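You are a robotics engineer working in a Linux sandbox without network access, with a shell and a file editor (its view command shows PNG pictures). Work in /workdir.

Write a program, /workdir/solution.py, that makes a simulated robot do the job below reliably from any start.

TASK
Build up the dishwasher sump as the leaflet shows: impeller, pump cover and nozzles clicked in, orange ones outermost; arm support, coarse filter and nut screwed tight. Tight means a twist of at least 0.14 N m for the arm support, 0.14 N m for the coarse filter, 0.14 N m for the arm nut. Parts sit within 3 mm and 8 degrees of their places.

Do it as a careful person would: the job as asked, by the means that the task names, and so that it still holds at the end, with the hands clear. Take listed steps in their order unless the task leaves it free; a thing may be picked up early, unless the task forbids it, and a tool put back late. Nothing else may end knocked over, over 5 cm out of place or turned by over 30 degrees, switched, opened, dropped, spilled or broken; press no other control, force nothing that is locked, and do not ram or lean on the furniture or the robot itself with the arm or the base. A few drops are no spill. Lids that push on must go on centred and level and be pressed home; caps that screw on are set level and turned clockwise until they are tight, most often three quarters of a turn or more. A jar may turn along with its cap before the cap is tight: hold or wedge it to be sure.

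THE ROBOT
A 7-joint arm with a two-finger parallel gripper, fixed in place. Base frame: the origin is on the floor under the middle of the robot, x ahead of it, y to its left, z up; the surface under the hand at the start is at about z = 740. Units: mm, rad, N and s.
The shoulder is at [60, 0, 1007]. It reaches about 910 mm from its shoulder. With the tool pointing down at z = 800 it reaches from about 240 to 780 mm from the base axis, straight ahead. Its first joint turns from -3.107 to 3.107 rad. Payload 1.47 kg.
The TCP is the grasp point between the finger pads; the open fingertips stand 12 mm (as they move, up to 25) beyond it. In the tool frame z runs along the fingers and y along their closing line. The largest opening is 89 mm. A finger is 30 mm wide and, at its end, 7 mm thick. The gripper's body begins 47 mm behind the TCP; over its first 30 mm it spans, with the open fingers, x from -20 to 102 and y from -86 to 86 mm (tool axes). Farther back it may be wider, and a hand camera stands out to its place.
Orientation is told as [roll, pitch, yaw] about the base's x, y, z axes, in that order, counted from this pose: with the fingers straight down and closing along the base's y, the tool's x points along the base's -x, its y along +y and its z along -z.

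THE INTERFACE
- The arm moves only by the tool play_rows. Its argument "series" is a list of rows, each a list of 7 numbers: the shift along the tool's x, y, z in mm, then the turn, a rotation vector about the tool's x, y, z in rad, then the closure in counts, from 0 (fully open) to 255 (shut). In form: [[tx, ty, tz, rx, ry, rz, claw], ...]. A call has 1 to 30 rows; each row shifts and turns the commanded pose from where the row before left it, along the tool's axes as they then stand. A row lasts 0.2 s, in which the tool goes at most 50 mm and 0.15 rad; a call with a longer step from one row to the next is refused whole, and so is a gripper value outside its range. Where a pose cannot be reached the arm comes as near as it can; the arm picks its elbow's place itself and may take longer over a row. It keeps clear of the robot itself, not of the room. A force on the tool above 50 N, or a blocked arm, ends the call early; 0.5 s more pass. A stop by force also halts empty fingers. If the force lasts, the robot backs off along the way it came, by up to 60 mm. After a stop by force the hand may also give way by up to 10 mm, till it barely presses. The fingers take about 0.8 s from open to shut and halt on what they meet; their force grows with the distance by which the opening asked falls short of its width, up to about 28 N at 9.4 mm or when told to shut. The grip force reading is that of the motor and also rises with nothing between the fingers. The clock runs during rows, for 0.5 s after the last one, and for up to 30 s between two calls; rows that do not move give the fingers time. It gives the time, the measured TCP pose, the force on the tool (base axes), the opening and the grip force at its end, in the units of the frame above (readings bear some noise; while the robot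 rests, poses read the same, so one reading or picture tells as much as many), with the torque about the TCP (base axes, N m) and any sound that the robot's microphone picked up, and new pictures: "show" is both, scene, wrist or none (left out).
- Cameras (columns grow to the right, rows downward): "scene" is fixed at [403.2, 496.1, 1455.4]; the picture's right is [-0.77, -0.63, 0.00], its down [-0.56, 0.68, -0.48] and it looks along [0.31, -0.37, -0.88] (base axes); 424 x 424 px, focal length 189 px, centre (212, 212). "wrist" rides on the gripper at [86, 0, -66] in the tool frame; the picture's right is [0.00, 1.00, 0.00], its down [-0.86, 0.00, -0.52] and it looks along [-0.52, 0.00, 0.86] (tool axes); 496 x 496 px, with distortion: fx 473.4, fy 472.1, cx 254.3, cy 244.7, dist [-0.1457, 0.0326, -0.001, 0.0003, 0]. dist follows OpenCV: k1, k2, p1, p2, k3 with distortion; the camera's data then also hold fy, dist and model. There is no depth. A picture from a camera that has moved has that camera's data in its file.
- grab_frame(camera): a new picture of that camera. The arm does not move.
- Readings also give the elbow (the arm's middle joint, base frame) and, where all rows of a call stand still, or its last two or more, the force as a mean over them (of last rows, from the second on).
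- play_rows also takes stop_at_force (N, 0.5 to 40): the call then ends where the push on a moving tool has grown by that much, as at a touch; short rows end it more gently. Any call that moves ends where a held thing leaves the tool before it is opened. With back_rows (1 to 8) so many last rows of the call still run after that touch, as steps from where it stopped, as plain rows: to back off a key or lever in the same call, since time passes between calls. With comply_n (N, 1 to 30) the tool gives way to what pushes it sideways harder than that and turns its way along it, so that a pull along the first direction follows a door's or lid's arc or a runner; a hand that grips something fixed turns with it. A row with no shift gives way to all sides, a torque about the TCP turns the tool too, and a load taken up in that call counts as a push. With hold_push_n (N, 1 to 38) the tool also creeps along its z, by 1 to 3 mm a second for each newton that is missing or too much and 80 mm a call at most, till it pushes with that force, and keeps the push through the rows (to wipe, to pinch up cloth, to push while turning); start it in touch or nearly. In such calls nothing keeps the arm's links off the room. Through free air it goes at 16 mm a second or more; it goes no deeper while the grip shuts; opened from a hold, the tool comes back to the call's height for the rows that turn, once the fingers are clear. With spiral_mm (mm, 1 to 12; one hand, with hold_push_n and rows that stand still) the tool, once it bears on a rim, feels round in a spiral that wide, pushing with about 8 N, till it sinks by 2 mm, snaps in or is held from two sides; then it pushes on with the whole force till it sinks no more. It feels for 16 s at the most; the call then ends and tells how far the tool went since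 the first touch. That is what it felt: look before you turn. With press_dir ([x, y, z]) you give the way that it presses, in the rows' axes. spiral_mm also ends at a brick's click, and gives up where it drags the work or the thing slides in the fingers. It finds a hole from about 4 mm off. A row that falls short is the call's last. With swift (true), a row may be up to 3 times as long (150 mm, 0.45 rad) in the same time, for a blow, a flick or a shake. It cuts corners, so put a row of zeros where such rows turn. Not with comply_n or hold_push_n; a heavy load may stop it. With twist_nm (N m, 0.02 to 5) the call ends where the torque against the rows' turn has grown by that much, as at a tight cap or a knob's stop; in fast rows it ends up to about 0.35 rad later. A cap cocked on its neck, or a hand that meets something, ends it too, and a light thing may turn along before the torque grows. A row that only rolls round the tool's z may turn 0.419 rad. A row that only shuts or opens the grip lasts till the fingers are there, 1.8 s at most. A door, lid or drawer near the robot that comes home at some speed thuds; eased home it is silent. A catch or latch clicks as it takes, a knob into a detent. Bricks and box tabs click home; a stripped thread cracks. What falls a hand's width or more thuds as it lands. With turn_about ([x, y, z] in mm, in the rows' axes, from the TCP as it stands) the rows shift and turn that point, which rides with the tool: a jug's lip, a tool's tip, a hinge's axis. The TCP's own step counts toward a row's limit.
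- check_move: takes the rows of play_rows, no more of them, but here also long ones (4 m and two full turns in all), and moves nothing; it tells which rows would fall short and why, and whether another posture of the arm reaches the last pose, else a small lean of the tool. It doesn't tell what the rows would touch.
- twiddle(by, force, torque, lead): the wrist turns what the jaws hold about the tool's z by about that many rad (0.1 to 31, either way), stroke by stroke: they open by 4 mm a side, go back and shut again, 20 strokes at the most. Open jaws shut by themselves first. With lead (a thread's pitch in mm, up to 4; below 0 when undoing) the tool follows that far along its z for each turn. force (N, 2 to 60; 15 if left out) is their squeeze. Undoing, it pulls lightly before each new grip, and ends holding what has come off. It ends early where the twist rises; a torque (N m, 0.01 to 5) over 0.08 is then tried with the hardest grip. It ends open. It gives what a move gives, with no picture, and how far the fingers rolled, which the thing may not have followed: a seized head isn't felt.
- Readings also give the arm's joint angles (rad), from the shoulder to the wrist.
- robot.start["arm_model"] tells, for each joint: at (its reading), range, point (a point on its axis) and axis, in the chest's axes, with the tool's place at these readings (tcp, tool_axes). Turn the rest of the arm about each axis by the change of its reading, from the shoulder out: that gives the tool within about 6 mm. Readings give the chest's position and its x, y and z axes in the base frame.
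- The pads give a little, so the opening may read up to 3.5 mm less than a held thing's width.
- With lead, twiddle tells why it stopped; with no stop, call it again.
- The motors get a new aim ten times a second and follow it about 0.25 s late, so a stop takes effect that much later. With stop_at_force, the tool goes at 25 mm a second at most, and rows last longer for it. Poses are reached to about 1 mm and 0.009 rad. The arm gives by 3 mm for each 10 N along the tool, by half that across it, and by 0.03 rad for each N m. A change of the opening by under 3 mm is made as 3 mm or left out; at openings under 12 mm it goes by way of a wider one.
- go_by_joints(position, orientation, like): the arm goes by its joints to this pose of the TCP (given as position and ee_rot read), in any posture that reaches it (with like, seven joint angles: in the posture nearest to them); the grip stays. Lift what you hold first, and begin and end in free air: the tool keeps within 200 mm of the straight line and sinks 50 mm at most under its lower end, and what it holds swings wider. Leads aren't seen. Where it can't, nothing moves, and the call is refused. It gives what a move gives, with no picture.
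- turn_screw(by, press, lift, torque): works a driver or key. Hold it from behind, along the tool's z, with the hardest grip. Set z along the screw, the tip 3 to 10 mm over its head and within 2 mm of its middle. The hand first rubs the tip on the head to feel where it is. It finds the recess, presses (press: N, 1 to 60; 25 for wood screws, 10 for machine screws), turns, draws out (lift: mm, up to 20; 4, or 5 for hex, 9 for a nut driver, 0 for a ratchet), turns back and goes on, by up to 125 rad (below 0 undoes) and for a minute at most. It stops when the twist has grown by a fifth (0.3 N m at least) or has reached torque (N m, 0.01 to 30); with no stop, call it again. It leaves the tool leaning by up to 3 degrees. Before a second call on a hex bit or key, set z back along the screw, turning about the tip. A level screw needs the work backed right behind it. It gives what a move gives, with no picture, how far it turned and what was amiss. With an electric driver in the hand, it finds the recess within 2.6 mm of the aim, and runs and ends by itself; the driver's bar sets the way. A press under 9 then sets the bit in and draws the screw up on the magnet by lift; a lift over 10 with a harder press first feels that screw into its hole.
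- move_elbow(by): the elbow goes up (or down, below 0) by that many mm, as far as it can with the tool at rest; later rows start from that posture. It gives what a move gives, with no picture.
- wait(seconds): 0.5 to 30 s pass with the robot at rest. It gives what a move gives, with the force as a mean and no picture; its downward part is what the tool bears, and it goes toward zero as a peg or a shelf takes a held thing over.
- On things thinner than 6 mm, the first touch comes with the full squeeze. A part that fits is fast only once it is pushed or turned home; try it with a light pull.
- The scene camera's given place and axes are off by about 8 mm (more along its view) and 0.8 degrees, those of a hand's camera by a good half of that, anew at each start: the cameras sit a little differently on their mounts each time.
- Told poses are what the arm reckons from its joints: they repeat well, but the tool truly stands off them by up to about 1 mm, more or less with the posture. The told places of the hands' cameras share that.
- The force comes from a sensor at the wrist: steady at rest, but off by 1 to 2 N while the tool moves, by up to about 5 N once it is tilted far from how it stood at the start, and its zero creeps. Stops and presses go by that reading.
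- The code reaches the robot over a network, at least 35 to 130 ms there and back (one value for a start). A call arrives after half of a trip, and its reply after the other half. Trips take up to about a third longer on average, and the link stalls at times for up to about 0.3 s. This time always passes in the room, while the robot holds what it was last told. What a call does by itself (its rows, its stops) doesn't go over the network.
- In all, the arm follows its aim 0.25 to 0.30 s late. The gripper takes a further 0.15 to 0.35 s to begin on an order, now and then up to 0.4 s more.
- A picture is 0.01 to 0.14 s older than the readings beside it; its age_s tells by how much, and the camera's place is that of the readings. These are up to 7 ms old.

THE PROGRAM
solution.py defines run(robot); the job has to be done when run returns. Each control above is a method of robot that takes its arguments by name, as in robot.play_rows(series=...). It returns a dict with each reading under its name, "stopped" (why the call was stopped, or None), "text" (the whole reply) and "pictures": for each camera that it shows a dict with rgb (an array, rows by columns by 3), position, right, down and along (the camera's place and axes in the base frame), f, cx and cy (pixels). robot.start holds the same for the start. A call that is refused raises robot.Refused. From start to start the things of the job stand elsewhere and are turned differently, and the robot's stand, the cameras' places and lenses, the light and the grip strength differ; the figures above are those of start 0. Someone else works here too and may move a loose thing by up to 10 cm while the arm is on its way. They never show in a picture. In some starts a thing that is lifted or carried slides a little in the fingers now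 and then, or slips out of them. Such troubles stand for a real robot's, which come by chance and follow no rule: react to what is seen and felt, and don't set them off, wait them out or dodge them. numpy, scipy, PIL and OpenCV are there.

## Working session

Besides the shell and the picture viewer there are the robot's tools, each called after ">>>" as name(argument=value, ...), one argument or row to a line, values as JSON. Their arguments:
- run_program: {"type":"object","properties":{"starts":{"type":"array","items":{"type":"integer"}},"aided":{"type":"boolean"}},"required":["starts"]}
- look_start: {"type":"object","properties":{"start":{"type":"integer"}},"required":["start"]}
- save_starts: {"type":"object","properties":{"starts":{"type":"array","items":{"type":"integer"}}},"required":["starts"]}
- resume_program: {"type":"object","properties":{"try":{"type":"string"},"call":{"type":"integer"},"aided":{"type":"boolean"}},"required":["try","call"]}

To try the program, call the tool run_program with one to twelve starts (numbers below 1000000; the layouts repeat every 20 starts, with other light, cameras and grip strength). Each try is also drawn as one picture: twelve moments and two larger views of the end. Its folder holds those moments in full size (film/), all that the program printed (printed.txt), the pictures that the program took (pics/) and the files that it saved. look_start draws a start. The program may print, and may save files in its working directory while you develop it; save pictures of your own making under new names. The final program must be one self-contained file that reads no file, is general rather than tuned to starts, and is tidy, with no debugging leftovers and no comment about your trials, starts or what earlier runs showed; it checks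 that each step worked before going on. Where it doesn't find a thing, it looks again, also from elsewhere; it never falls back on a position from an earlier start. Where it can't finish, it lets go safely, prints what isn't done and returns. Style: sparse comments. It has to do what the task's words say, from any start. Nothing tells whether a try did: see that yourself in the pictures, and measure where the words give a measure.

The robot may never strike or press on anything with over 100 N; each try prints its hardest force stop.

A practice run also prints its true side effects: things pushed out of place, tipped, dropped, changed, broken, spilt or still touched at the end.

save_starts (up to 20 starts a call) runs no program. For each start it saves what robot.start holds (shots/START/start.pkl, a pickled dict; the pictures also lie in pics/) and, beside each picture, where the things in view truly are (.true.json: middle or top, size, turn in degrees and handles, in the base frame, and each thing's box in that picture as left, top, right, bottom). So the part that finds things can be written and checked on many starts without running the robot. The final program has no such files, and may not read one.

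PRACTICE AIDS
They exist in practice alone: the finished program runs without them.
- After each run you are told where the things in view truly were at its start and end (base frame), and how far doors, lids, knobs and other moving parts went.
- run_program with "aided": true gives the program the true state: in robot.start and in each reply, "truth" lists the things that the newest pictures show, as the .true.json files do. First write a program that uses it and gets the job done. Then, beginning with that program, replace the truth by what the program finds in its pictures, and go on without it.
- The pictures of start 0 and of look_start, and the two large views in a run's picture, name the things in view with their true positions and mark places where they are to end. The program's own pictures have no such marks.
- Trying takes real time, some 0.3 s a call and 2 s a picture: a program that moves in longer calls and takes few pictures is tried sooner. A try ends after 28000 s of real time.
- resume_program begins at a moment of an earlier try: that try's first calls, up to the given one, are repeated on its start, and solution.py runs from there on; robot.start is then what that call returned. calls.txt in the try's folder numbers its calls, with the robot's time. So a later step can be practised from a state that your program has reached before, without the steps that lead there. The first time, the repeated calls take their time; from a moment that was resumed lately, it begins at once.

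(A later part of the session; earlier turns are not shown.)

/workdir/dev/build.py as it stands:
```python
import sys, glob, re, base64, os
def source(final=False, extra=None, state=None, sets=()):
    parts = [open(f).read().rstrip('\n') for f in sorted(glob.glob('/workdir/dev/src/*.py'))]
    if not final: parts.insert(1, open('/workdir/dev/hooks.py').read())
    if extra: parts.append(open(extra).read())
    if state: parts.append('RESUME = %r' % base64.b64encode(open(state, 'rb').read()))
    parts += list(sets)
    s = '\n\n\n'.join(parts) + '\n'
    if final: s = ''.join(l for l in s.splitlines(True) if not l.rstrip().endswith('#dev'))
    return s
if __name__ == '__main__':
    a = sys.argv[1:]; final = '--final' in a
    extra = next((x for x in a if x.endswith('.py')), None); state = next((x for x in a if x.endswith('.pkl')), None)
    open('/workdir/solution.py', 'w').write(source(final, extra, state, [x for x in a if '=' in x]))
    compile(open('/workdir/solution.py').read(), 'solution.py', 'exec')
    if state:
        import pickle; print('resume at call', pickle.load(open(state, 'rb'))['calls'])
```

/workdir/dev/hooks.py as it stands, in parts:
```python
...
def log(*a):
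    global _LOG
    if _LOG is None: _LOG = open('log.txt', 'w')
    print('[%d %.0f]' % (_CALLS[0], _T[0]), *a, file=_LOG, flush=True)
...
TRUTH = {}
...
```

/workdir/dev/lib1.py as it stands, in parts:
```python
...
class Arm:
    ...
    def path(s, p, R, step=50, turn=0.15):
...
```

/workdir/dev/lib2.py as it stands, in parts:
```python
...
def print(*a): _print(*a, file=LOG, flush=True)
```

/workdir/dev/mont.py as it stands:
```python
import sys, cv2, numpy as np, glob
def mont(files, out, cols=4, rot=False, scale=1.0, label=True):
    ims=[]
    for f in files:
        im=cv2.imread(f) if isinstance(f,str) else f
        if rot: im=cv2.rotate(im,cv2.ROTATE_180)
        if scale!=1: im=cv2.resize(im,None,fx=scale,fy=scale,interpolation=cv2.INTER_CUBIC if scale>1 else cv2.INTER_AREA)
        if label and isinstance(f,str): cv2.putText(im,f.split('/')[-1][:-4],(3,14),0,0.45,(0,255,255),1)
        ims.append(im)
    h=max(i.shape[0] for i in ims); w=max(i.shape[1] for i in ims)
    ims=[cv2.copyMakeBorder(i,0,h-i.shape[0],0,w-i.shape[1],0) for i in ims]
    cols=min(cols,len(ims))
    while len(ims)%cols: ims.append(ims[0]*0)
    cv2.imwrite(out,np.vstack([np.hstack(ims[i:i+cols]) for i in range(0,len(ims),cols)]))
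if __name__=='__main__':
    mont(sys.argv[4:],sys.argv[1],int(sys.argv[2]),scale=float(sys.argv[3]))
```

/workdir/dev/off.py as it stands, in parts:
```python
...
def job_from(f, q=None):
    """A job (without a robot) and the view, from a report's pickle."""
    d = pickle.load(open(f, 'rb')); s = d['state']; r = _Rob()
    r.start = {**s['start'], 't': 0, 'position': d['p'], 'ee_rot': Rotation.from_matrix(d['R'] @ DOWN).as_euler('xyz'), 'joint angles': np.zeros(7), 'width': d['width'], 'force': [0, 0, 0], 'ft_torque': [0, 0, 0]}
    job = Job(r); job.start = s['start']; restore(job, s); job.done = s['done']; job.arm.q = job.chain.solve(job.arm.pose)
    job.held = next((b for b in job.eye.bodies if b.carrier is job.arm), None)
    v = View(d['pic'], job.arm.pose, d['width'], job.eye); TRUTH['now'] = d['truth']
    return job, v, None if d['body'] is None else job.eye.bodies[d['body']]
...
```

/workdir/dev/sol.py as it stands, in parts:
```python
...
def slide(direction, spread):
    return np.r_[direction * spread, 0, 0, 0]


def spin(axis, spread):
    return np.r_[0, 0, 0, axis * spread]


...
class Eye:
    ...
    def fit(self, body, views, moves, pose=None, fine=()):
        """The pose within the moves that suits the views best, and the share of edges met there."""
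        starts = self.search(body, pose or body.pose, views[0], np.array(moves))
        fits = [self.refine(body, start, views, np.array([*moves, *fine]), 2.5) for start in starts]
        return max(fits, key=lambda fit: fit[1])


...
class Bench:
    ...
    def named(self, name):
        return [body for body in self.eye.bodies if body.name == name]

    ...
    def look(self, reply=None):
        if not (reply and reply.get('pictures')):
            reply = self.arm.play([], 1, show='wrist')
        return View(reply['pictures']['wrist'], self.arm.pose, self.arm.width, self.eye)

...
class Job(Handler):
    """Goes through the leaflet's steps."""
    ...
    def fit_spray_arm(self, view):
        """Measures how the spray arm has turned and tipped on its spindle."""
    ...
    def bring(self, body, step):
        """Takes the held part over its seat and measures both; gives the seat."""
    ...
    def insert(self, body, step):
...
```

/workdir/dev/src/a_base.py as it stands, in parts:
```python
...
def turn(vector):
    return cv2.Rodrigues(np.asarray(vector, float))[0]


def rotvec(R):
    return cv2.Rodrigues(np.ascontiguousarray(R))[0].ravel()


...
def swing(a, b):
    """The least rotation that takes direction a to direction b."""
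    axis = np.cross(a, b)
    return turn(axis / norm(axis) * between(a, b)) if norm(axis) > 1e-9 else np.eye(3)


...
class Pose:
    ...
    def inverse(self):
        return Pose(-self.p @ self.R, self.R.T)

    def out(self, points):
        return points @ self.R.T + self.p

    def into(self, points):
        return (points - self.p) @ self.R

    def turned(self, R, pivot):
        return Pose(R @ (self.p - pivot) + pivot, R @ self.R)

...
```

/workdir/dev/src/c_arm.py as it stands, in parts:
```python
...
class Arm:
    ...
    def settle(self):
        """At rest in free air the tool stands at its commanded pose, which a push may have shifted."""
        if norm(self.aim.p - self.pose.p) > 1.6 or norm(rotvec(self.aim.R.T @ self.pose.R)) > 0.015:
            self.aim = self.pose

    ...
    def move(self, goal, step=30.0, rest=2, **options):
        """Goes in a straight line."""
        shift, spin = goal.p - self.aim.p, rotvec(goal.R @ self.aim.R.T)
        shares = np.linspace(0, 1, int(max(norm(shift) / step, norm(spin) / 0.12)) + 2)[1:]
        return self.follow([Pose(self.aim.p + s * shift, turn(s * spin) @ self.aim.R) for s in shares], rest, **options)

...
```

View /workdir/runs/016_start45/film.png

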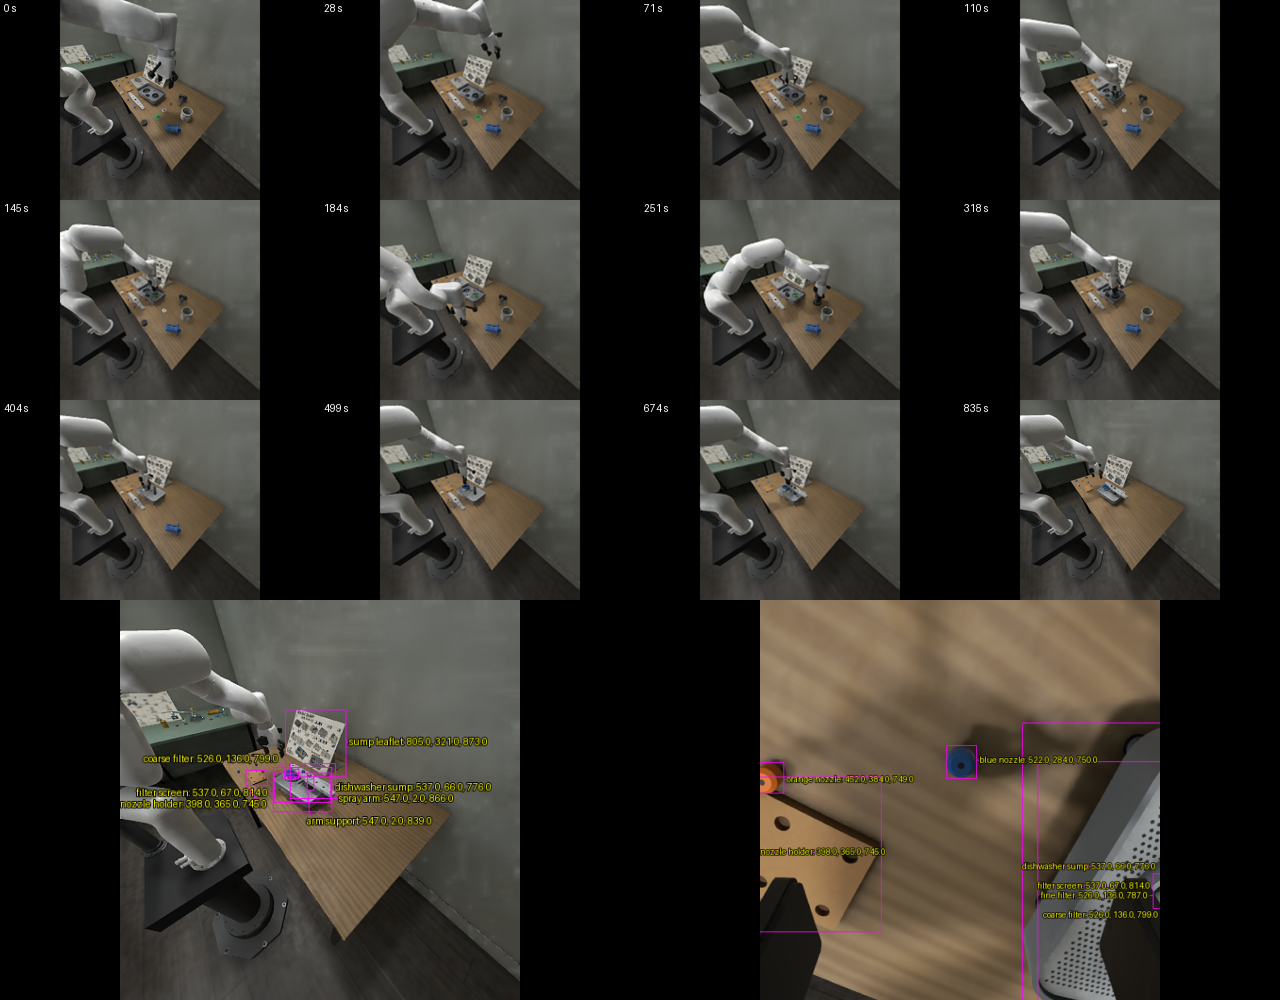

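```bash
cd /workdir/runs/016_start45; python3 -c "
import sys; sys.path.insert(0,'/workdir/dev')
from mont import mont
import cv2,glob
fs=[glob.glob('o%03d_*.jpg'%i)[0] for i in (80,81,83,84,90,99)]
mont([cv2.imread(f) for f in fs],'/workdir/tmp/m.png',3)
"
```

```text
(no output)
```

View /workdir/tmp/m.png

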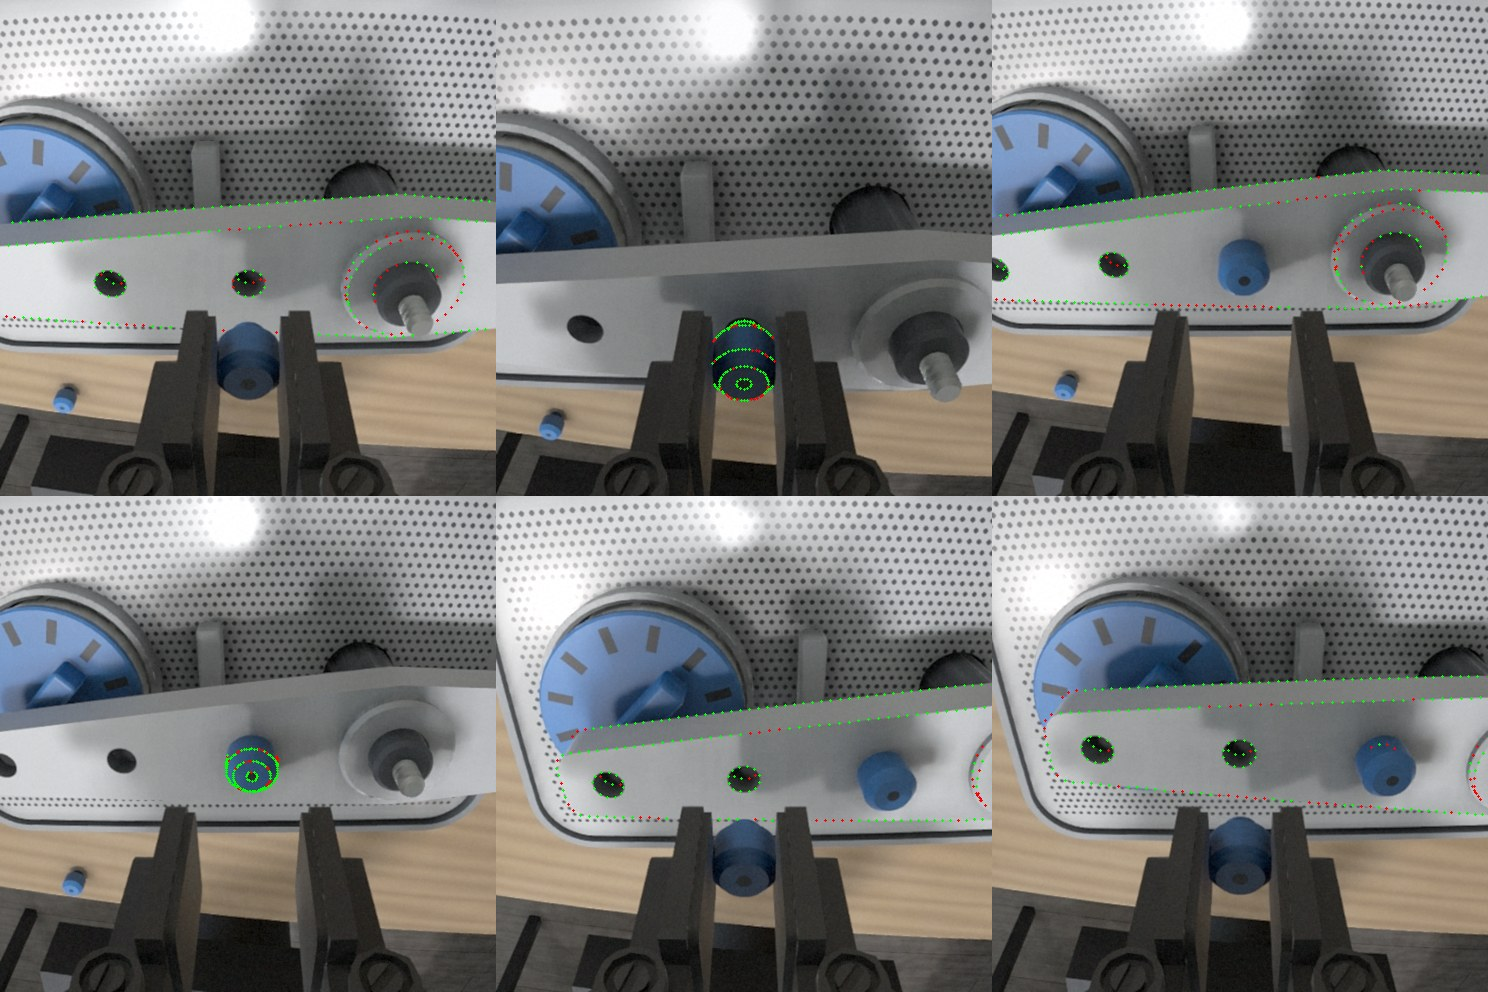

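```bash
cd /workdir/dev; cat > t30.py <<'E'
from off import *
for i in (77,81,84,87,96):
    job,v,b=job_from('/workdir/runs/016_start45/o%03d.pkl'%i)
    print(i,'tool',job.arm.pose.p, 'held', job.held and job.held.pose.p)
    for t in v.d['truth'] if hasattr(v,'d') else TRUTH['now']:
        if 'nozzle' in t['name'] or t['name']=='spray arm': print('   ',{k:t[k] for k in t if k not in('box','boxes')})
    arm=job.named('spray arm')[0]
    pose,share=job.eye.fit(arm,[v],[spin(Z,0.1),spin(arm.pose.R[:,1],0.08)],fine=[slide(X,1),slide(Y,1),slide(Z,2),spin(arm.pose.R[:,0],0.03)])
    print('   fit',share,pose.p,np.degrees(pose.yaw),np.degrees(rotvec(swing(Z,pose.axis))@pose.R), 'holes',[pose.out(np.array([-r,0,16.])) for r in (50,95)])
E
OMP_NUM_THREADS=1 python3 t30.py
```

```text
77 tool [539.5  51.2 930.3] held [539.24  51.05 895.97]
    {'name': 'spray arm', 'centre': [546.0, 2.0, 866.0], 'size': [312.0, 48.0, 20.0], 'yaw': 99.0, 'tilt': 0, 'foot_top_z': [856.0, 876.0]}
    {'name': 'blue nozzle', 'centre': [318.0, 164.0, 749.0], 'size': [17.0, 17.0, 19.0], 'yaw': 78.0, 'tilt': 0, 'foot_top_z': [740.0, 759.0]}
    {'name': 'blue nozzle', 'centre': [539.0, 51.0, 906.0], 'size': [17.0, 17.0, 19.0], 'yaw': -19.0, 'tilt': 0, 'foot_top_z': [897.0, 916.0]}
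    {'name': 'nozzle holder', 'centre': [398.0, 365.0, 745.0], 'size': [130.0, 85.0, 10.0], 'yaw': -90.0, 'tilt': 0, 'foot_top_z': [740.0, 750.0]}
   fit 0.6738349052792232 [546.88   1.77 855.78] -80.80326083825791 [ 0.14 -0.07 -0.  ] holes [array([538.84,  51.14, 871.71]), array([531.65,  95.57, 871.65])]
81 tool [538.6  51.  905.3] held [538.91  51.16 870.97]
    {'name': 'spray arm', 'centre': [546.0, 2.0, 866.0], 'size': [312.0, 48.0, 20.0], 'yaw': 99.0, 'tilt': 1, 'foot_top_z': [854.0, 878.0]}
    {'name': 'blue nozzle', 'centre': [318.0, 164.0, 749.0], 'size': [17.0, 17.0, 19.0], 'yaw': 78.0, 'tilt': 0, 'foot_top_z': [740.0, 759.0]}
    {'name': 'blue nozzle', 'centre': [539.0, 51.0, 881.0], 'size': [17.0, 17.0, 19.0], 'yaw': -19.0, 'tilt': 1, 'foot_top_z': [871.0, 891.0]}
    {'name': 'nozzle holder', 'centre': [398.0, 365.0, 745.0], 'size': [130.0, 85.0, 10.0], 'yaw': -90.0, 'tilt': 0, 'foot_top_z': [740.0, 750.0]}
   fit 0.7081269343060074 [547.14   1.39 855.94] -81.09509549160823 [ 0.18 -0.48 -0.  ] holes [array([539.33,  50.91, 871.52]), array([532.37,  95.36, 871.15])]
84 tool [536.3  50.9 942.4] held None
    {'name': 'spray arm', 'centre': [547.0, 2.0, 866.0], 'size': [312.0, 48.0, 20.0], 'yaw': 101.0, 'tilt': 0, 'foot_top_z': [856.0, 876.0]}
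    {'name': 'blue nozzle', 'centre': [318.0, 164.0, 749.0], 'size': [17.0, 17.0, 19.0], 'yaw': 78.0, 'tilt': 0, 'foot_top_z': [740.0, 759.0]}
    {'name': 'blue nozzle', 'centre': [537.0, 50.0, 875.0], 'size': [17.0, 17.0, 19.0], 'yaw': -20.0, 'tilt': 3, 'foot_top_z': [865.0, 885.0]}
    {'name': 'nozzle holder', 'centre': [398.0, 365.0, 745.0], 'size': [130.0, 85.0, 10.0], 'yaw': -90.0, 'tilt': 0, 'foot_top_z': [740.0, 750.0]}
   fit 0.6734637684400276 [546.91   1.77 855.7 ] -78.72911396012769 [0.19 0.1  0.  ] holes [array([537.09,  50.77, 871.79]), array([528.29,  94.9 , 871.88])]
87 tool [529.5  94.9 931.6] held [528.69  94.71 897.26]
    {'name': 'spray arm', 'centre': [547.0, 2.0, 866.0], 'size': [312.0, 48.0, 20.0], 'yaw': 101.0, 'tilt': 0, 'foot_top_z': [856.0, 876.0]}
    {'name': 'blue nozzle', 'centre': [529.0, 95.0, 908.0], 'size': [17.0, 17.0, 19.0], 'yaw': 42.0, 'tilt': 0, 'foot_top_z': [898.0, 917.0]}
    {'name': 'blue nozzle', 'centre': [537.0, 50.0, 875.0], 'size': [17.0, 17.0, 19.0], 'yaw': -20.0, 'tilt': 3, 'foot_top_z': [865.0, 885.0]}
    {'name': 'nozzle holder', 'centre': [398.0, 365.0, 745.0], 'size': [130.0, 85.0, 10.0], 'yaw': -90.0, 'tilt': 0, 'foot_top_z': [740.0, 750.0]}
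   fit 0.7296133522531589 [547.14   1.78 856.01] -78.59423506159523 [ 0.12 -0.06 -0.  ] holes [array([537.21,  50.81, 871.95]), array([528.31,  94.92, 871.9 ])]
96 tool [528.3  94.4 931.5] held [528.27  94.33 897.06]
    {'name': 'spray arm', 'centre': [547.0, 2.0, 866.0], 'size': [312.0, 48.0, 20.0], 'yaw': 97.0, 'tilt': 0, 'foot_top_z': [856.0, 876.0]}
    {'name': 'blue nozzle', 'centre': [528.0, 94.0, 908.0], 'size': [17.0, 17.0, 19.0], 'yaw': 36.0, 'tilt': 0, 'foot_top_z': [898.0, 917.0]}
    {'name': 'blue nozzle', 'centre': [541.0, 51.0, 875.0], 'size': [17.0, 17.0, 19.0], 'yaw': -24.0, 'tilt': 3, 'foot_top_z': [865.0, 885.0]}
    {'name': 'nozzle holder', 'centre': [398.0, 365.0, 745.0], 'size': [130.0, 85.0, 10.0], 'yaw': -90.0, 'tilt': 0, 'foot_top_z': [740.0, 750.0]}
   fit 0.6831428931465194 [547.22   1.7  855.97] -82.99076885732383 [ 0.22 -0.02 -0.  ] holes [array([541.06,  51.32, 871.95]), array([535.57,  95.98, 871.94])]
```

```bash
cd /workdir/dev; cat > x1.py <<'E'
def _tr():
    return [(t['name'][:6], t['centre'], t['tilt'], t['foot_top_z']) for t in TRUTH.get('now') or [] if (t['name'] == 'spray arm' or 'nozzle' in t['name']) and t['centre'][2] > 850]
def _insert(self, body, step):
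    base = self.named(step.base)[0]
    seat = self.bring(body, step)
    local = Pose(step.seat)
    def rel(view):
        pose, share = self.eye.fit(base, [view], [spin(Z, 0.06), spin(base.pose.R[:, 1], 0.06)], fine=[slide(X, 1), slide(Y, 1), slide(Z, 2), spin(base.pose.R[:, 0], 0.03)])
        return pose, share
    for dx, dy in [(0, 0), (1, 0), (-1, 0), (0, 1), (0, -1), (.7, .7), (-.7, .7), (.7, -.7), (-.7, -.7), (2, 0), (-2, 0), (0, 2), (0, -2), (0, 0)]:
        goal = Pose(base.pose.out(local.p + [dx, dy, 0]), body.pose.R)
        tool = goal @ body.local.inverse()
        self.arm.move(tool + Z * 11, 10, 2)
        p0 = base.pose.into(body.pose.p) - local.p
        self.arm.heard = ''
        self.arm.move(tool + Z * -10, 3, stop_at_force=3)
        v = self.look(); pose, share = rel(v)
        log('TOUCH', dx, dy, 'before', p0, 'at', base.pose.into(body.pose.p) - local.p, 'rel', pose.into(body.pose.p) - local.p, 'tilt', np.degrees(rotvec(swing(Z, pose.axis)) @ pose.R), round(share, 2), self.arm.heard, _tr())
        if self.arm.heard: break
        self.arm.move(self.arm.pose + Z * 30, 10, 1)
        self.arm.settle()
        v = self.look(); self.fit_spray_arm(v)
    raise KeyError('stop')
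Job.insert = _insert
E
cd ..; python3 dev/build.py dev/x1.py runs/016_start45/state11.pkl PROBE=False
```

```text
resume at call 268
```

>>> resume_program(
  try="016_start45",
  call=268,
  aided=true,
)

```text
start 45: the program crashed; ended at 698 s after 77 calls; force stops 0; side effects: ds jet2 is still touched; picture: runs/017_start45/film.png
truly, at the start (base frame, mm): dishwasher sump middle [537.0, 66.0, 776.0], turned -81.0 degrees; check valve middle [613.0, -154.0, 752.0], turned -86.0 degrees; diverter disc middle [429.0, -190.0, 748.0], turned 166.0 degrees; filter screen middle [582.0, 405.0, 748.0], turned -92.0 degrees; fine filter middle [602.0, -334.0, 783.0], turned -74.0 degrees; bearing ring middle [309.0, 325.0, 745.0], turned -148.0 degrees; spray arm middle [377.0, 110.0, 750.0], turned -89.0 degrees; pump impeller middle [516.0, -169.0, 749.0], turned -97.0 degrees; pump cover middle [312.0, -169.0, 752.0], turned 149.0 degrees; arm support middle [699.0, -205.0, 765.0], turned -156.0 degrees; coarse filter middle [442.0, -349.0, 774.0], turned 141.0 degrees
truly, at the end (base frame, mm): dishwasher sump middle [537.0, 66.0, 776.0], turned -81.0 degrees; filter screen middle [537.0, 67.0, 814.0], turned -81.0 degrees; fine filter middle [526.0, 136.0, 787.0], turned -36.0 degrees; spray arm middle [546.0, 2.0, 866.0], turned 92.0 degrees; arm support middle [547.0, 2.0, 839.0], turned -36.0 degrees; coarse filter middle [526.0, 136.0, 799.0], turned -36.0 degrees; blue nozzle middle [543.0, 97.0, 906.0], turned 42.0 degrees; blue nozzle middle [545.0, 52.0, 876.0], turned -29.0 degrees; sump leaflet middle [805.0, 321.0, 873.0], turned -85.0 degrees; nozzle holder middle [398.0, 365.0, 745.0], turned -90.0 degrees
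Traceback (most recent call last):
  File "solution.py", line 1697, in run
    job.work()
    ~~~~~~~~^^
  File "solution.py", line 1679, in work
    self.persist(self.carry_out, STEPS[self.done])
    ~~~~~~~~~~~~^^^^^^^^^^^^^^^^^^^^^^^^^^^^^^^^^^
  File "solution.py", line 1669, in persist
    return action(*arguments)
  File "solution.py", line 1653, in carry_out
    self.insert(self.fetch(step), step)
    ~~~~~~~~~~~^^^^^^^^^^^^^^^^^^^^^^^^
  File "solution.py", line 1724, in _insert
    raise KeyError('stop')
KeyError: 'stop'
```

```bash
cd /workdir/runs; grep -E "TOUCH|base #" 017_start45/log.txt | cut -c1-330
```

```text
[275 604] base #88 sump share 0.80 moved [-0.25  0.22  0.  ] tool [-0.21 -0.26 -0.  ] rot [-0.   -0.    0.08] ERR [-0.43  0.32 -0.34] tilt 0.0/0.0 yaw -81.3/-81.0
[275 604] base #89 spray arm share 0.69 moved [ 0.4  -0.32  0.05] tool [ 0.34  0.37 -0.04] rot [-0.06  0.   -0.13] ERR [-0.15 -0.43 -0.39] tilt 0.1/0.0 yaw -78.7/101.0
[278 608] TOUCH 0 0 before [-0.43  0.07 10.33] at [-0.24  0.44  2.33] rel [-0.22  1.56  3.07] tilt [-0.24 -0.44 -0.  ] 0.21  [('spray ', [546.0, 2.0, 867.0], 3, [849.0, 884.0]), ('blue n', [529.0, 95.0, 878.0], 1, [868.0, 887.0]), ('blue n', [541.0, 52.0, 873.0], 1, [863.0, 883.0])]
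[280 610] base #90 spray arm share 0.73 moved [0.23 0.09 0.11] tool [ 0.24 -0.06 -0.11] rot [-0.39 -0.06  5.39] ERR [ 1.08 -0.33 -0.28] tilt 0.2/0.0 yaw -84.1/96.0
[283 614] TOUCH 1 0 before [ 1.7   0.44 10.89] at [0.75 0.34 2.39] rel [ 0.73  2.26 -0.32] tilt [0.18 1.63 0.  ] 0.19  [('spray ', [546.0, 2.0, 867.0], 3, [848.0, 885.0]), ('blue n', [538.0, 96.0, 877.0], 1, [868.0, 887.0]), ('blue n', [546.0, 52.0, 873.0], 1, [863.0, 883.0])]
[285 617] base #91 spray arm share 0.74 moved [-0.22  0.09  0.13] tool [-0.21 -0.12 -0.13] rot [0.06 0.02 6.05] ERR [ 0.85 -0.25 -0.14] tilt 0.1/0.0 yaw -90.2/90.0
[288 621] TOUCH -1 0 before [-0.38 -1.37 10.58] at [-0.9  -0.37  1.88] rel [-0.59  1.04  5.79] tilt [-0.71 -3.   -0.  ] 0.87  [('spray ', [546.0, 2.0, 867.0], 3, [848.0, 886.0]), ('blue n', [547.0, 98.0, 877.0], 1, [867.0, 887.0]), ('blue n', [546.0, 52.0, 873.0], 1, [864.0, 883.0])]
[290 624] base #92 spray arm share 0.75 moved [ 0.11 -0.29  0.14] tool [ 0.07  0.31 -0.14] rot [ 0.11  0.01 -1.37] ERR [ 0.96 -0.54 -0.  ] tilt 0.0/0.0 yaw -88.8/91.0
[293 628] TOUCH 0 1 before [ 0.2   0.69 10.47] at [-0.8   1.11  1.17] rel [-0.29 -0.96  5.66] tilt [-0.95 -3.15 -0.  ] 0.85  [('spray ', [546.0, 2.0, 867.0], 3, [848.0, 886.0]), ('blue n', [546.0, 97.0, 877.0], 1, [867.0, 886.0]), ('blue n', [547.0, 52.0, 873.0], 1, [863.0, 883.0])]
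[295 631] base #93 spray arm share 0.78 moved [-0.09  0.22  0.12] tool [-0.06 -0.23 -0.12] rot [-0.17 -0.02  0.5 ] ERR [ 0.87 -0.32  0.12] tilt 0.2/0.0 yaw -89.3/91.0
[298 635] TOUCH 0 -1 before [ 0.33 -1.25 10.32] at [-0.39 -0.83  2.62] rel [-0.04 -1.04  6.67] tilt [ 0.08 -2.87  0.  ] 0.85  [('spray ', [546.0, 2.0, 867.0], 3, [849.0, 884.0]), ('blue n', [545.0, 97.0, 878.0], 1, [868.0, 888.0]), ('blue n', [546.0, 52.0, 873.0], 1, [864.0, 883.0])]
[300 637] base #94 spray arm share 0.75 moved [ 0.05 -0.07  0.19] tool [ 0.04  0.08 -0.19] rot [-1.43 -0.2  -0.3 ] ERR [ 0.92 -0.39  0.31] tilt 1.6/2.0 yaw -89.0/91.0
[303 641] TOUCH 0.7 0.7 before [ 1.49  0.16 11.09] at [1.21 1.07 4.1 ] rel [ 1.82 -4.    6.33] tilt [ 0.   -3.26  0.  ] 0.82  [('spray ', [546.0, 2.0, 867.0], 3, [848.0, 885.0]), ('blue n', [547.0, 96.0, 877.0], 1, [868.0, 887.0]), ('blue n', [548.0, 52.0, 873.0], 1, [864.0, 883.0])]
[305 644] base #95 spray arm share 0.75 moved [ 0.19 -0.07  0.01] tool [ 0.18  0.09 -0.01] rot [1.38 0.16 2.96] ERR [ 1.11 -0.46  0.32] tilt 0.2/0.0 yaw -92.0/88.0
[308 648] TOUCH -0.7 0.7 before [ 0.25  0.51 10.78] at [-0.88  0.39  1.38] rel [-0.21 -3.31  6.09] tilt [ 0.22 -3.33  0.  ] 0.83  [('spray ', [546.0, 2.0, 867.0], 3, [848.0, 886.0]), ('blue n', [551.0, 97.0, 877.0], 1, [867.0, 887.0]), ('blue n', [550.0, 52.0, 873.0], 1, [864.0, 883.0])]
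[310 651] base #96 spray arm share 0.79 moved [ 0.05  0.08 -0.04] tool [ 0.06 -0.07  0.04] rot [-0.07 -0.01  2.03] ERR [ 1.16 -0.38  0.28] tilt 0.3/0.0 yaw -94.0/86.0
[313 655] TOUCH 0.7 -0.7 before [ 0.7  -1.68 11.41] at [ 0.51 -1.07  1.41] rel [0.84 6.07 5.92] tilt [-1.27 -3.17 -0.  ] 0.82  [('spray ', [547.0, 2.0, 867.0], 4, [847.0, 886.0]), ('blue n', [553.0, 96.0, 877.0], 1, [867.0, 887.0]), ('blue n', [546.0, 52.0, 873.0], 2, [864.0, 883.0])]
[315 658] base #97 spray arm share 0.76 moved [ 0.04  0.07 -0.04] tool [ 0.05 -0.06  0.04] rot [ 0.04  0.03 -4.85] ERR [ 1.2  -0.31  0.24] tilt 0.3/0.0 yaw -89.1/91.0
[318 662] TOUCH -0.7 -0.7 before [-0.94 -0.79 11.55] at [-1.08 -0.38  1.75] rel [-0.62  1.47  5.74] tilt [-0.85 -3.13  0.  ] 0.87  [('spray ', [546.0, 2.0, 867.0], 3, [848.0, 886.0]), ('blue n', [545.0, 98.0, 877.0], 1, [867.0, 887.0]), ('blue n', [545.0, 52.0, 874.0], 1, [864.0, 883.0])]
[320 664] base #98 spray arm share 0.76 moved [-0.17  0.14  0.05] tool [-0.15 -0.17 -0.05] rot [ 0.02  0.   -1.36] ERR [ 1.03 -0.17  0.28] tilt 0.3/0.0 yaw -87.8/92.0
[323 669] TOUCH 2 0 before [ 2.1  -1.16 10.57] at [ 1.69 -0.33  1.87] rel [ 2.11 -0.52  5.89] tilt [-0.52 -3.13 -0.  ] 0.85  [('spray ', [546.0, 2.0, 867.0], 3, [848.0, 885.0]), ('blue n', [543.0, 95.0, 877.0], 1, [868.0, 887.0]), ('blue n', [545.0, 52.0, 874.0], 1, [864.0, 883.0])]
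[325 671] base #99 spray arm share 0.74 moved [0.05 0.19 0.07] tool [ 0.08 -0.18 -0.07] rot [0.15 0.02 0.72] ERR [0.08 0.03 0.36] tilt 0.1/0.0 yaw -88.5/91.0
[328 675] TOUCH -2 0 before [-1.56 -0.27 10.65] at [-1.65  0.75  1.25] rel [-1.41 -4.07  6.3 ] tilt [-0.11 -3.39 -0.  ] 0.8  [('spray ', [546.0, 2.0, 867.0], 3, [848.0, 885.0]), ('blue n', [545.0, 99.0, 877.0], 1, [867.0, 887.0]), ('blue n', [548.0, 52.0, 874.0], 1, [864.0, 883.0])]
[330 678] base #100 spray arm share 0.78 moved [ 0.06 -0.19  0.02] tool [ 0.03  0.2  -0.02] rot [-0.28 -0.03  2.72] ERR [ 1.14 -0.17  0.38] tilt 0.3/0.0 yaw -91.2/89.0
[333 682] TOUCH 0 2 before [-0.12  1.41 10.45] at [0.11 2.02 1.05] rel [0.38 1.06 5.45] tilt [-1.31 -3.31 -0.  ] 0.85  [('spray ', [546.0, 2.0, 867.0], 4, [847.0, 887.0]), ('blue n', [551.0, 97.0, 877.0], 1, [867.0, 886.0]), ('blue n', [548.0, 52.0, 874.0], 2, [864.0, 883.0])]
[335 684] base #101 spray arm share 0.71 moved [-0.13 -0.13  0.01] tool [-0.15  0.11 -0.01] rot [0.01 0.   0.13] ERR [ 1.01 -0.29  0.38] tilt 0.3/0.0 yaw -91.3/88.0
[338 689] TOUCH 0 -2 before [-0.16 -2.58 11.13] at [-0.16 -2.06  1.73] rel [0.2  1.84 5.82] tilt [-0.42 -3.12  0.  ] 0.85  [('spray ', [546.0, 2.0, 867.0], 3, [848.0, 885.0]), ('blue n', [547.0, 97.0, 877.0], 1, [868.0, 887.0]), ('blue n', [545.0, 52.0, 874.0], 1, [864.0, 884.0])]
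[340 691] base #102 spray arm share 0.76 moved [ 0.01  0.05 -0.07] tool [ 0.02 -0.04  0.07] rot [-0.08  0.   -3.05] ERR [ 1.02 -0.25  0.31] tilt 0.4/0.0 yaw -88.3/91.0
[343 696] TOUCH 0 0 before [-0.49 -0.71 10.98] at [-0.35 -0.11  1.48] rel [ 0.02 -0.87  5.21] tilt [-0.52 -3.06  0.  ] 0.84  [('spray ', [546.0, 2.0, 867.0], 3, [848.0, 885.0]), ('blue n', [544.0, 97.0, 877.0], 1, [867.0, 886.0]), ('blue n', [545.0, 52.0, 874.0], 1, [864.0, 884.0])]
[345 698] base #103 spray arm share 0.75 moved [0.04 0.05 0.01] tool [ 0.04 -0.04 -0.01] rot [ 0.31  0.04 -0.08] ERR [ 1.06 -0.2   0.32] tilt 0.1/0.0 yaw -88.2/92.0
```

```bash
cd /workdir/dev; cat > x1.py <<'E'
def _tr():
    return [(t['name'][:6], t['centre'], t['tilt'], t['yaw'], t['foot_top_z']) for t in TRUTH.get('now') or [] if (t['name'] == 'spray arm' or 'nozzle' in t['name']) and t['centre'][2] > 850][:2]
def _insert(self, body, step):
    base = self.named(step.base)[0]
    seat = self.bring(body, step)
    local = Pose(step.seat)
    def rel(view, p0):
        return self.eye.fit(base, [view], [spin(Z, 0.1), spin(base.pose.R[:, 1], 0.07)], p0, fine=[slide(X, 1), slide(Y, 1), slide(Z, 2), spin(base.pose.R[:, 0], 0.03)])
    n = 0
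    for dx, dy in [(0, 0), (0, .7), (0, -.7)]:
        goal = Pose(base.pose.out(local.p + [dx, dy, 0]), body.pose.R)
        tool = goal @ body.local.inverse()
        self.arm.move(tool + Z * 9, 10, 2)
        self.arm.heard = ''; pose = base.pose; f0 = self.arm.force
        for k in range(12):
            v = self.look(self.arm.move(self.arm.aim + Z * -1.2, 3, 3, show='wrist')); pose, share = rel(v, pose)
            n += 1; cv2.imwrite('t%02d.jpg' % n, v.rgb[..., ::-1])
            log('STEP', dx, dy, 'at', base.pose.into(body.pose.p) - local.p, 'rel', pose.into(body.pose.p) - local.p, 'yaw %.1f' % np.degrees(pose.yaw), 'tilt', np.degrees(rotvec(swing(Z, pose.axis)) @ pose.R)[:2], round(share, 2), 'F', self.arm.force - f0, self.arm.heard, _tr())
            if (self.arm.force - f0)[2] > 9 or self.arm.heard: break
        if self.arm.heard: break
        self.arm.move(self.arm.pose + Z * 30, 10, 1)
        self.arm.settle()
        v = self.look(); self.fit_spray_arm(v)
    raise KeyError('stop')
Job.insert = _insert
E
cd ..; python3 dev/build.py dev/x1.py runs/016_start45/state11.pkl PROBE=False
```

```text
resume at call 268
```

>>> resume_program(
  try="016_start45",
  call=268,
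  aided=true,
)

```text
start 45: the program crashed; ended at 665 s after 47 calls; force stops 0; side effects: ds jet2 is still touched; picture: runs/018_start45/film.png
truly, at the start (base frame, mm): dishwasher sump middle [537.0, 66.0, 776.0], turned -81.0 degrees; check valve middle [613.0, -154.0, 752.0], turned -86.0 degrees; diverter disc middle [429.0, -190.0, 748.0], turned 166.0 degrees; filter screen middle [582.0, 405.0, 748.0], turned -92.0 degrees; fine filter middle [602.0, -334.0, 783.0], turned -74.0 degrees; bearing ring middle [309.0, 325.0, 745.0], turned -148.0 degrees; spray arm middle [377.0, 110.0, 750.0], turned -89.0 degrees; pump impeller middle [516.0, -169.0, 749.0], turned -97.0 degrees; pump cover middle [312.0, -169.0, 752.0], turned 149.0 degrees; arm support middle [699.0, -205.0, 765.0], turned -156.0 degrees; coarse filter middle [442.0, -349.0, 774.0], turned 141.0 degrees
truly, at the end (base frame, mm): dishwasher sump middle [537.0, 66.0, 776.0], turned -81.0 degrees; filter screen middle [537.0, 67.0, 814.0], turned -81.0 degrees; fine filter middle [526.0, 136.0, 787.0], turned -36.0 degrees; spray arm middle [546.0, 2.0, 866.0], turned 90.0 degrees; arm support middle [547.0, 2.0, 839.0], turned -36.0 degrees; coarse filter middle [526.0, 136.0, 799.0], turned -36.0 degrees; blue nozzle middle [544.0, 96.0, 902.0], turned 42.0 degrees; blue nozzle middle [547.0, 51.0, 875.0], turned -32.0 degrees; sump leaflet middle [805.0, 321.0, 873.0], turned -85.0 degrees; nozzle holder middle [398.0, 365.0, 745.0], turned -90.0 degrees
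Traceback (most recent call last):
  File "solution.py", line 1697, in run
    job.work()
    ~~~~~~~~^^
  File "solution.py", line 1679, in work
    self.persist(self.carry_out, STEPS[self.done])
    ~~~~~~~~~~~~^^^^^^^^^^^^^^^^^^^^^^^^^^^^^^^^^^
  File "solution.py", line 1669, in persist
    return action(*arguments)
  File "solution.py", line 1653, in carry_out
    self.insert(self.fetch(step), step)
    ~~~~~~~~~~~^^^^^^^^^^^^^^^^^^^^^^^^
  File "solution.py", line 1725, in _insert
    raise KeyError('stop')
KeyError: 'stop'
```

```bash
cd /workdir/runs; grep -E "STEP -?[0-9.]+ -?[0-9]" 018_start45/log.txt | cut -c1-330
```

```text
[277 607] STEP 0 0 at [-0.08  0.38  7.48] rel [0.02 0.33 7.27] yaw -78.6 tilt [ 0.11 -0.02] 0.85 F [-0.1  -0.05  0.21]  [('spray ', [547.0, 2.0, 866.0], 0, 101.0, [856.0, 876.0]), ('blue n', [529.0, 95.0, 883.0], 0, 42.0, [873.0, 892.0])]
[278 608] STEP 0 0 at [0.04 0.46 6.38] rel [ 0.42 -7.13  6.64] yaw -83.0 tilt [ 0.14 -0.31] 0.77 F [-0.24 -0.22  0.1 ]  [('spray ', [547.0, 2.0, 866.0], 0, 97.0, [856.0, 876.0]), ('blue n', [529.0, 95.0, 882.0], 0, 42.0, [872.0, 891.0])]
[279 610] STEP 0 0 at [-0.11  0.12  4.48] rel [ 0.7  -7.25  6.04] yaw -82.9 tilt [ 0.26 -1.43] 0.76 F [-0.25 -0.11  0.19]  [('spray ', [547.0, 2.0, 866.0], 1, 97.0, [853.0, 879.0]), ('blue n', [529.0, 95.0, 880.0], 0, 42.0, [870.0, 890.0])]
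[280 612] STEP 0 0 at [-0.05  0.48  3.78] rel [ 1.27 -7.13  6.2 ] yaw -83.0 tilt [ 0.36 -1.98] 0.77 F [-0.24 -0.16  0.26]  [('spray ', [546.0, 2.0, 866.0], 2, 97.0, [852.0, 881.0]), ('blue n', [529.0, 95.0, 879.0], 0, 42.0, [870.0, 889.0])]
[281 613] STEP 0 0 at [0.02 0.66 2.78] rel [ 1.2  -6.66  6.41] yaw -82.8 tilt [ 0.42 -2.74] 0.79 F [-0.24 -0.13  0.55]  [('spray ', [546.0, 2.0, 866.0], 2, 97.0, [850.0, 883.0]), ('blue n', [529.0, 95.0, 878.0], 0, 42.0, [869.0, 888.0])]
[282 615] STEP 0 0 at [0.05 0.97 2.28] rel [ 1.28 -6.66  6.49] yaw -83.0 tilt [ 0.26 -3.1 ] 0.76 F [-0.76 -0.06  2.15]  [('spray ', [546.0, 2.0, 867.0], 3, 97.0, [849.0, 884.0]), ('blue n', [529.0, 95.0, 878.0], 0, 42.0, [868.0, 887.0])]
[283 616] STEP 0 0 at [0.07 1.07 1.98] rel [ 1.26 -6.77  6.18] yaw -83.1 tilt [-0.18 -3.15] 0.76 F [-1.54 -0.23  4.64]  [('spray ', [547.0, 2.0, 867.0], 3, 97.0, [849.0, 884.0]), ('blue n', [529.0, 95.0, 878.0], 0, 42.0, [868.0, 887.0])]
[284 618] STEP 0 0 at [0.09 1.24 1.98] rel [ 1.24 -6.67  6.3 ] yaw -83.1 tilt [-0.27 -3.25] 0.75 F [-1.36 -1.06  6.3 ]  [('spray ', [547.0, 2.0, 867.0], 3, 97.0, [849.0, 884.0]), ('blue n', [530.0, 95.0, 878.0], 0, 42.0, [868.0, 887.0])]
[285 620] STEP 0 0 at [0.01 1.35 1.98] rel [ 1.1  -6.77  6.22] yaw -83.2 tilt [-0.34 -3.19] 0.77 F [-2.13 -1.29  8.22]  [('spray ', [547.0, 2.0, 867.0], 3, 97.0, [849.0, 884.0]), ('blue n', [530.0, 95.0, 878.0], 0, 42.0, [868.0, 887.0])]
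[286 621] STEP 0 0 at [0.07 1.65 1.98] rel [ 1.01 -6.77  6.19] yaw -83.3 tilt [-0.53 -3.23] 0.76 F [-2.98 -1.3  10.59]  [('spray ', [547.0, 2.0, 866.0], 3, 96.0, [848.0, 885.0]), ('blue n', [530.0, 95.0, 878.0], 0, 42.0, [868.0, 887.0])]
[290 627] STEP 0 0.7 at [0.53 0.4  8.76] rel [0.61 0.22 8.91] yaw -82.7 tilt [ 0.11 -0.22] 0.81 F [-0.21 -0.02  0.02]  [('spray ', [547.0, 2.0, 866.0], 0, 97.0, [856.0, 876.0]), ('blue n', [536.0, 96.0, 884.0], 0, 42.0, [874.0, 893.0])]
[291 628] STEP 0 0.7 at [0.5  0.91 6.36] rel [ 1.37 -9.91  6.16] yaw -89.3 tilt [ 0.2  -0.45] 0.78 F [-0.25  0.05  0.03]  [('spray ', [546.0, 2.0, 866.0], 0, 90.0, [856.0, 876.0]), ('blue n', [536.0, 96.0, 882.0], 0, 42.0, [872.0, 891.0])]
[292 630] STEP 0 0.7 at [0.47 0.71 5.56] rel [  1.62 -10.09   6.11] yaw -89.3 tilt [ 0.25 -0.86] 0.79 F [-0.27  0.15  0.35]  [('spray ', [546.0, 2.0, 866.0], 0, 90.0, [855.0, 877.0]), ('blue n', [536.0, 96.0, 881.0], 0, 42.0, [871.0, 890.0])]
[293 632] STEP 0 0.7 at [0.33 0.92 4.76] rel [ 1.59 -9.7   6.25] yaw -89.3 tilt [ 0.25 -1.61] 0.8 F [-0.24  0.11  0.35]  [('spray ', [546.0, 2.0, 866.0], 1, 90.0, [853.0, 879.0]), ('blue n', [536.0, 96.0, 880.0], 0, 42.0, [870.0, 889.0])]
[294 633] STEP 0 0.7 at [0.53 0.89 3.66] rel [ 1.88 -9.75  6.1 ] yaw -89.2 tilt [ 0.18 -2.22] 0.79 F [-0.2   0.17  0.51]  [('spray ', [546.0, 2.0, 866.0], 2, 90.0, [851.0, 881.0]), ('blue n', [536.0, 96.0, 879.0], 0, 42.0, [869.0, 888.0])]
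[295 635] STEP 0 0.7 at [0.49 0.91 2.16] rel [ 1.98 -9.64  6.24] yaw -89.3 tilt [ 0.36 -3.31] 0.8 F [-0.23 -0.06  0.88]  [('spray ', [546.0, 2.0, 867.0], 3, 91.0, [848.0, 885.0]), ('blue n', [536.0, 96.0, 877.0], 0, 42.0, [868.0, 887.0])]
[296 636] STEP 0 0.7 at [0.41 1.02 2.06] rel [ 1.84 -9.67  6.14] yaw -89.3 tilt [ 0.29 -3.28] 0.79 F [-0.32  0.08  2.71]  [('spray ', [546.0, 2.0, 867.0], 3, 91.0, [848.0, 885.0]), ('blue n', [536.0, 96.0, 877.0], 0, 42.0, [868.0, 887.0])]
[297 638] STEP 0 0.7 at [0.43 1.22 2.06] rel [ 1.88 -9.61  6.24] yaw -89.3 tilt [-0.11 -3.31] 0.78 F [-0.92 -0.08  4.74]  [('spray ', [547.0, 2.0, 867.0], 3, 91.0, [848.0, 885.0]), ('blue n', [537.0, 96.0, 877.0], 0, 42.0, [868.0, 887.0])]
[298 639] STEP 0 0.7 at [0.48 1.62 1.96] rel [ 1.98 -9.52  6.12] yaw -89.5 tilt [-0.2  -3.35] 0.79 F [-1.96 -0.29  6.7 ]  [('spray ', [547.0, 2.0, 867.0], 3, 90.0, [848.0, 885.0]), ('blue n', [537.0, 96.0, 877.0], 0, 42.0, [868.0, 887.0])]
[299 641] STEP 0 0.7 at [0.43 1.8  1.86] rel [ 1.84 -9.8   6.43] yaw -89.5 tilt [-0.24 -3.39] 0.79 F [-2.01 -1.17  8.88]  [('spray ', [547.0, 2.0, 867.0], 3, 90.0, [848.0, 885.0]), ('blue n', [537.0, 96.0, 877.0], 0, 42.0, [868.0, 887.0])]
[300 643] STEP 0 0.7 at [0.5  1.98 1.86] rel [ 1.89 -9.46  5.95] yaw -89.6 tilt [-0.16 -3.39] 0.8 F [-2.02 -0.49 11.63]  [('spray ', [547.0, 2.0, 867.0], 3, 90.0, [848.0, 885.0]), ('blue n', [537.0, 96.0, 877.0], 0, 42.0, [868.0, 887.0])]
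[304 648] STEP 0 -0.7 at [ 0.3  -0.57  7.58] rel [ 0.42 -0.7   7.37] yaw -88.7 tilt [ 0.03 -0.14] 0.79 F [-0.03  0.02  0.01]  [('spray ', [547.0, 2.0, 866.0], 0, 91.0, [856.0, 876.0]), ('blue n', [545.0, 96.0, 883.0], 0, 42.0, [873.0, 892.0])]
[305 650] STEP 0 -0.7 at [ 0.41 -0.74  6.68] rel [ 0.69 -4.8   6.44] yaw -91.1 tilt [ 0.22 -0.39] 0.82 F [ 0.17 -0.04  0.32]  [('spray ', [546.0, 2.0, 866.0], 0, 89.0, [856.0, 876.0]), ('blue n', [545.0, 96.0, 882.0], 0, 42.0, [872.0, 891.0])]
[306 651] STEP 0 -0.7 at [ 0.6  -0.78  5.68] rel [ 1.05 -4.62  6.2 ] yaw -91.0 tilt [ 0.24 -0.86] 0.84 F [ 0.2  -0.15  0.42]  [('spray ', [546.0, 2.0, 866.0], 0, 89.0, [855.0, 877.0]), ('blue n', [545.0, 96.0, 881.0], 0, 42.0, [871.0, 890.0])]
[307 653] STEP 0 -0.7 at [ 0.5  -0.58  3.98] rel [ 1.3  -4.53  5.91] yaw -91.2 tilt [ 0.26 -1.96] 0.86 F [ 0.05 -0.18  0.41]  [('spray ', [546.0, 2.0, 866.0], 2, 89.0, [852.0, 881.0]), ('blue n', [545.0, 96.0, 879.0], 0, 42.0, [870.0, 889.0])]
[308 654] STEP 0 -0.7 at [ 0.41 -0.17  3.08] rel [ 1.32 -4.02  6.09] yaw -91.1 tilt [ 0.18 -2.6 ] 0.85 F [ 0.13 -0.09  0.57]  [('spray ', [546.0, 2.0, 866.0], 2, 89.0, [850.0, 883.0]), ('blue n', [545.0, 96.0, 878.0], 0, 42.0, [869.0, 888.0])]
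[309 656] STEP 0 -0.7 at [ 0.51 -0.64  2.08] rel [ 1.63 -4.19  5.94] yaw -90.9 tilt [ 0.16 -3.37] 0.83 F [ 0.06 -0.13  0.56]  [('spray ', [546.0, 2.0, 867.0], 3, 89.0, [848.0, 885.0]), ('blue n', [545.0, 96.0, 877.0], 0, 42.0, [868.0, 887.0])]
[310 658] STEP 0 -0.7 at [ 0.51 -0.27  1.98] rel [ 1.7  -4.09  5.93] yaw -91.0 tilt [-0.01 -3.46] 0.82 F [ 0.23 -0.06  2.29]  [('spray ', [547.0, 2.0, 867.0], 3, 89.0, [848.0, 885.0]), ('blue n', [545.0, 96.0, 877.0], 0, 42.0, [868.0, 887.0])]
[311 659] STEP 0 -0.7 at [ 0.51 -0.07  1.88] rel [ 1.65 -4.01  5.94] yaw -91.1 tilt [-0.62 -3.56] 0.82 F [-0.48 -0.19  4.84]  [('spray ', [547.0, 2.0, 867.0], 3, 89.0, [848.0, 886.0]), ('blue n', [545.0, 96.0, 877.0], 0, 42.0, [868.0, 887.0])]
[312 661] STEP 0 -0.7 at [0.47 0.   1.68] rel [ 1.57 -4.12  6.03] yaw -91.1 tilt [-1.04 -3.65] 0.82 F [-0.83 -1.13  8.25]  [('spray ', [547.0, 2.0, 867.0], 4, 89.0, [847.0, 886.0]), ('blue n', [545.0, 96.0, 877.0], 0, 42.0, [868.0, 887.0])]
[313 662] STEP 0 -0.7 at [0.47 0.2  1.68] rel [ 1.54 -4.08  6.03] yaw -91.2 tilt [-1.35 -3.69] 0.82 F [-1.69 -1.31 10.24]  [('spray ', [547.0, 2.0, 867.0], 4, 89.0, [847.0, 886.0]), ('blue n', [546.0, 96.0, 877.0], 0, 42.0, [867.0, 887.0])]
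```

```bash
cd /workdir/dev; cat > x1.py <<'E'
def _tr():
    return [(t['name'][:6], t['centre'], t['tilt'], t['yaw'], t['foot_top_z']) for t in TRUTH.get('now') or [] if (t['name'] == 'spray arm' or 'nozzle' in t['name']) and t['centre'][2] > 850][:2]
def _insert(self, body, step):
    base = self.named(step.base)[0]
    seat = self.bring(body, step)
    local = Pose(step.seat)
    def rel(what, v, p0):
        pose, share = self.eye.fit(base, [v], [spin(Z, 0.1), spin(base.pose.R[:, 1], 0.07)], p0, fine=[slide(X, 1), slide(Y, 1), slide(Z, 2), spin(base.pose.R[:, 0], 0.03)])
        log('STEP', what, 'at', base.pose.into(body.pose.p) - local.p, 'rel', pose.into(body.pose.p) - local.p, 'yaw %.1f' % np.degrees(pose.yaw), 'tilt', np.degrees(rotvec(swing(Z, pose.axis)) @ pose.R)[:2], round(share, 2), 'F', self.arm.force - f0, self.arm.heard, _tr()[:1])
        return pose
    R0 = body.pose.R
    for tilt, dy in [(0, -.6), (0, .9), (0, -2), (0.1, -.6), (0.1, .9), (0.1, -2), (0.1, 2.4)]:
        out = -base.pose.R[:, 0]
        R = turn(np.cross(out, Z) * tilt) @ R0
        goal = Pose(base.pose.out(local.p + [-9, dy, 0]), R)
        tool = goal @ body.local.inverse()
        self.arm.move(tool + Z * 11, 10, 2); f0 = self.arm.force
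        self.arm.heard = ''
        log('STEP ----', tilt, dy, body.pose.axis @ out)
        pose = rel('touch', self.look(self.arm.move(tool + Z * -8, 3, stop_at_force=3, show='wrist')), base.pose)
        pose = rel('slide', self.look(self.arm.move(self.arm.pose + out * -5, 1.2, 1, show='wrist')), pose)
        pose = rel('slide', self.look(self.arm.move(self.arm.aim + out * -5, 1.2, 1, show='wrist')), pose)
        if tilt:
            pose = rel('right', self.look(self.arm.move(self.arm.aim.turned(turn(np.cross(out, Z) * -tilt), body.pose.p), 1.2, 1, show='wrist')), pose)
        pose = rel('push ', self.look(self.arm.move(self.arm.aim + Z * -14, 2, stop_at_force=3, show='wrist')), pose)
        if self.arm.heard: break
        self.arm.move(self.arm.pose + Z * 32, 4, 1)
        self.arm.settle()
        v = self.look(); self.fit_spray_arm(v)
    raise KeyError('stop')
Job.insert = _insert
E
cd ..; python3 dev/build.py dev/x1.py runs/016_start45/state11.pkl PROBE=False
```

```text
resume at call 268
```

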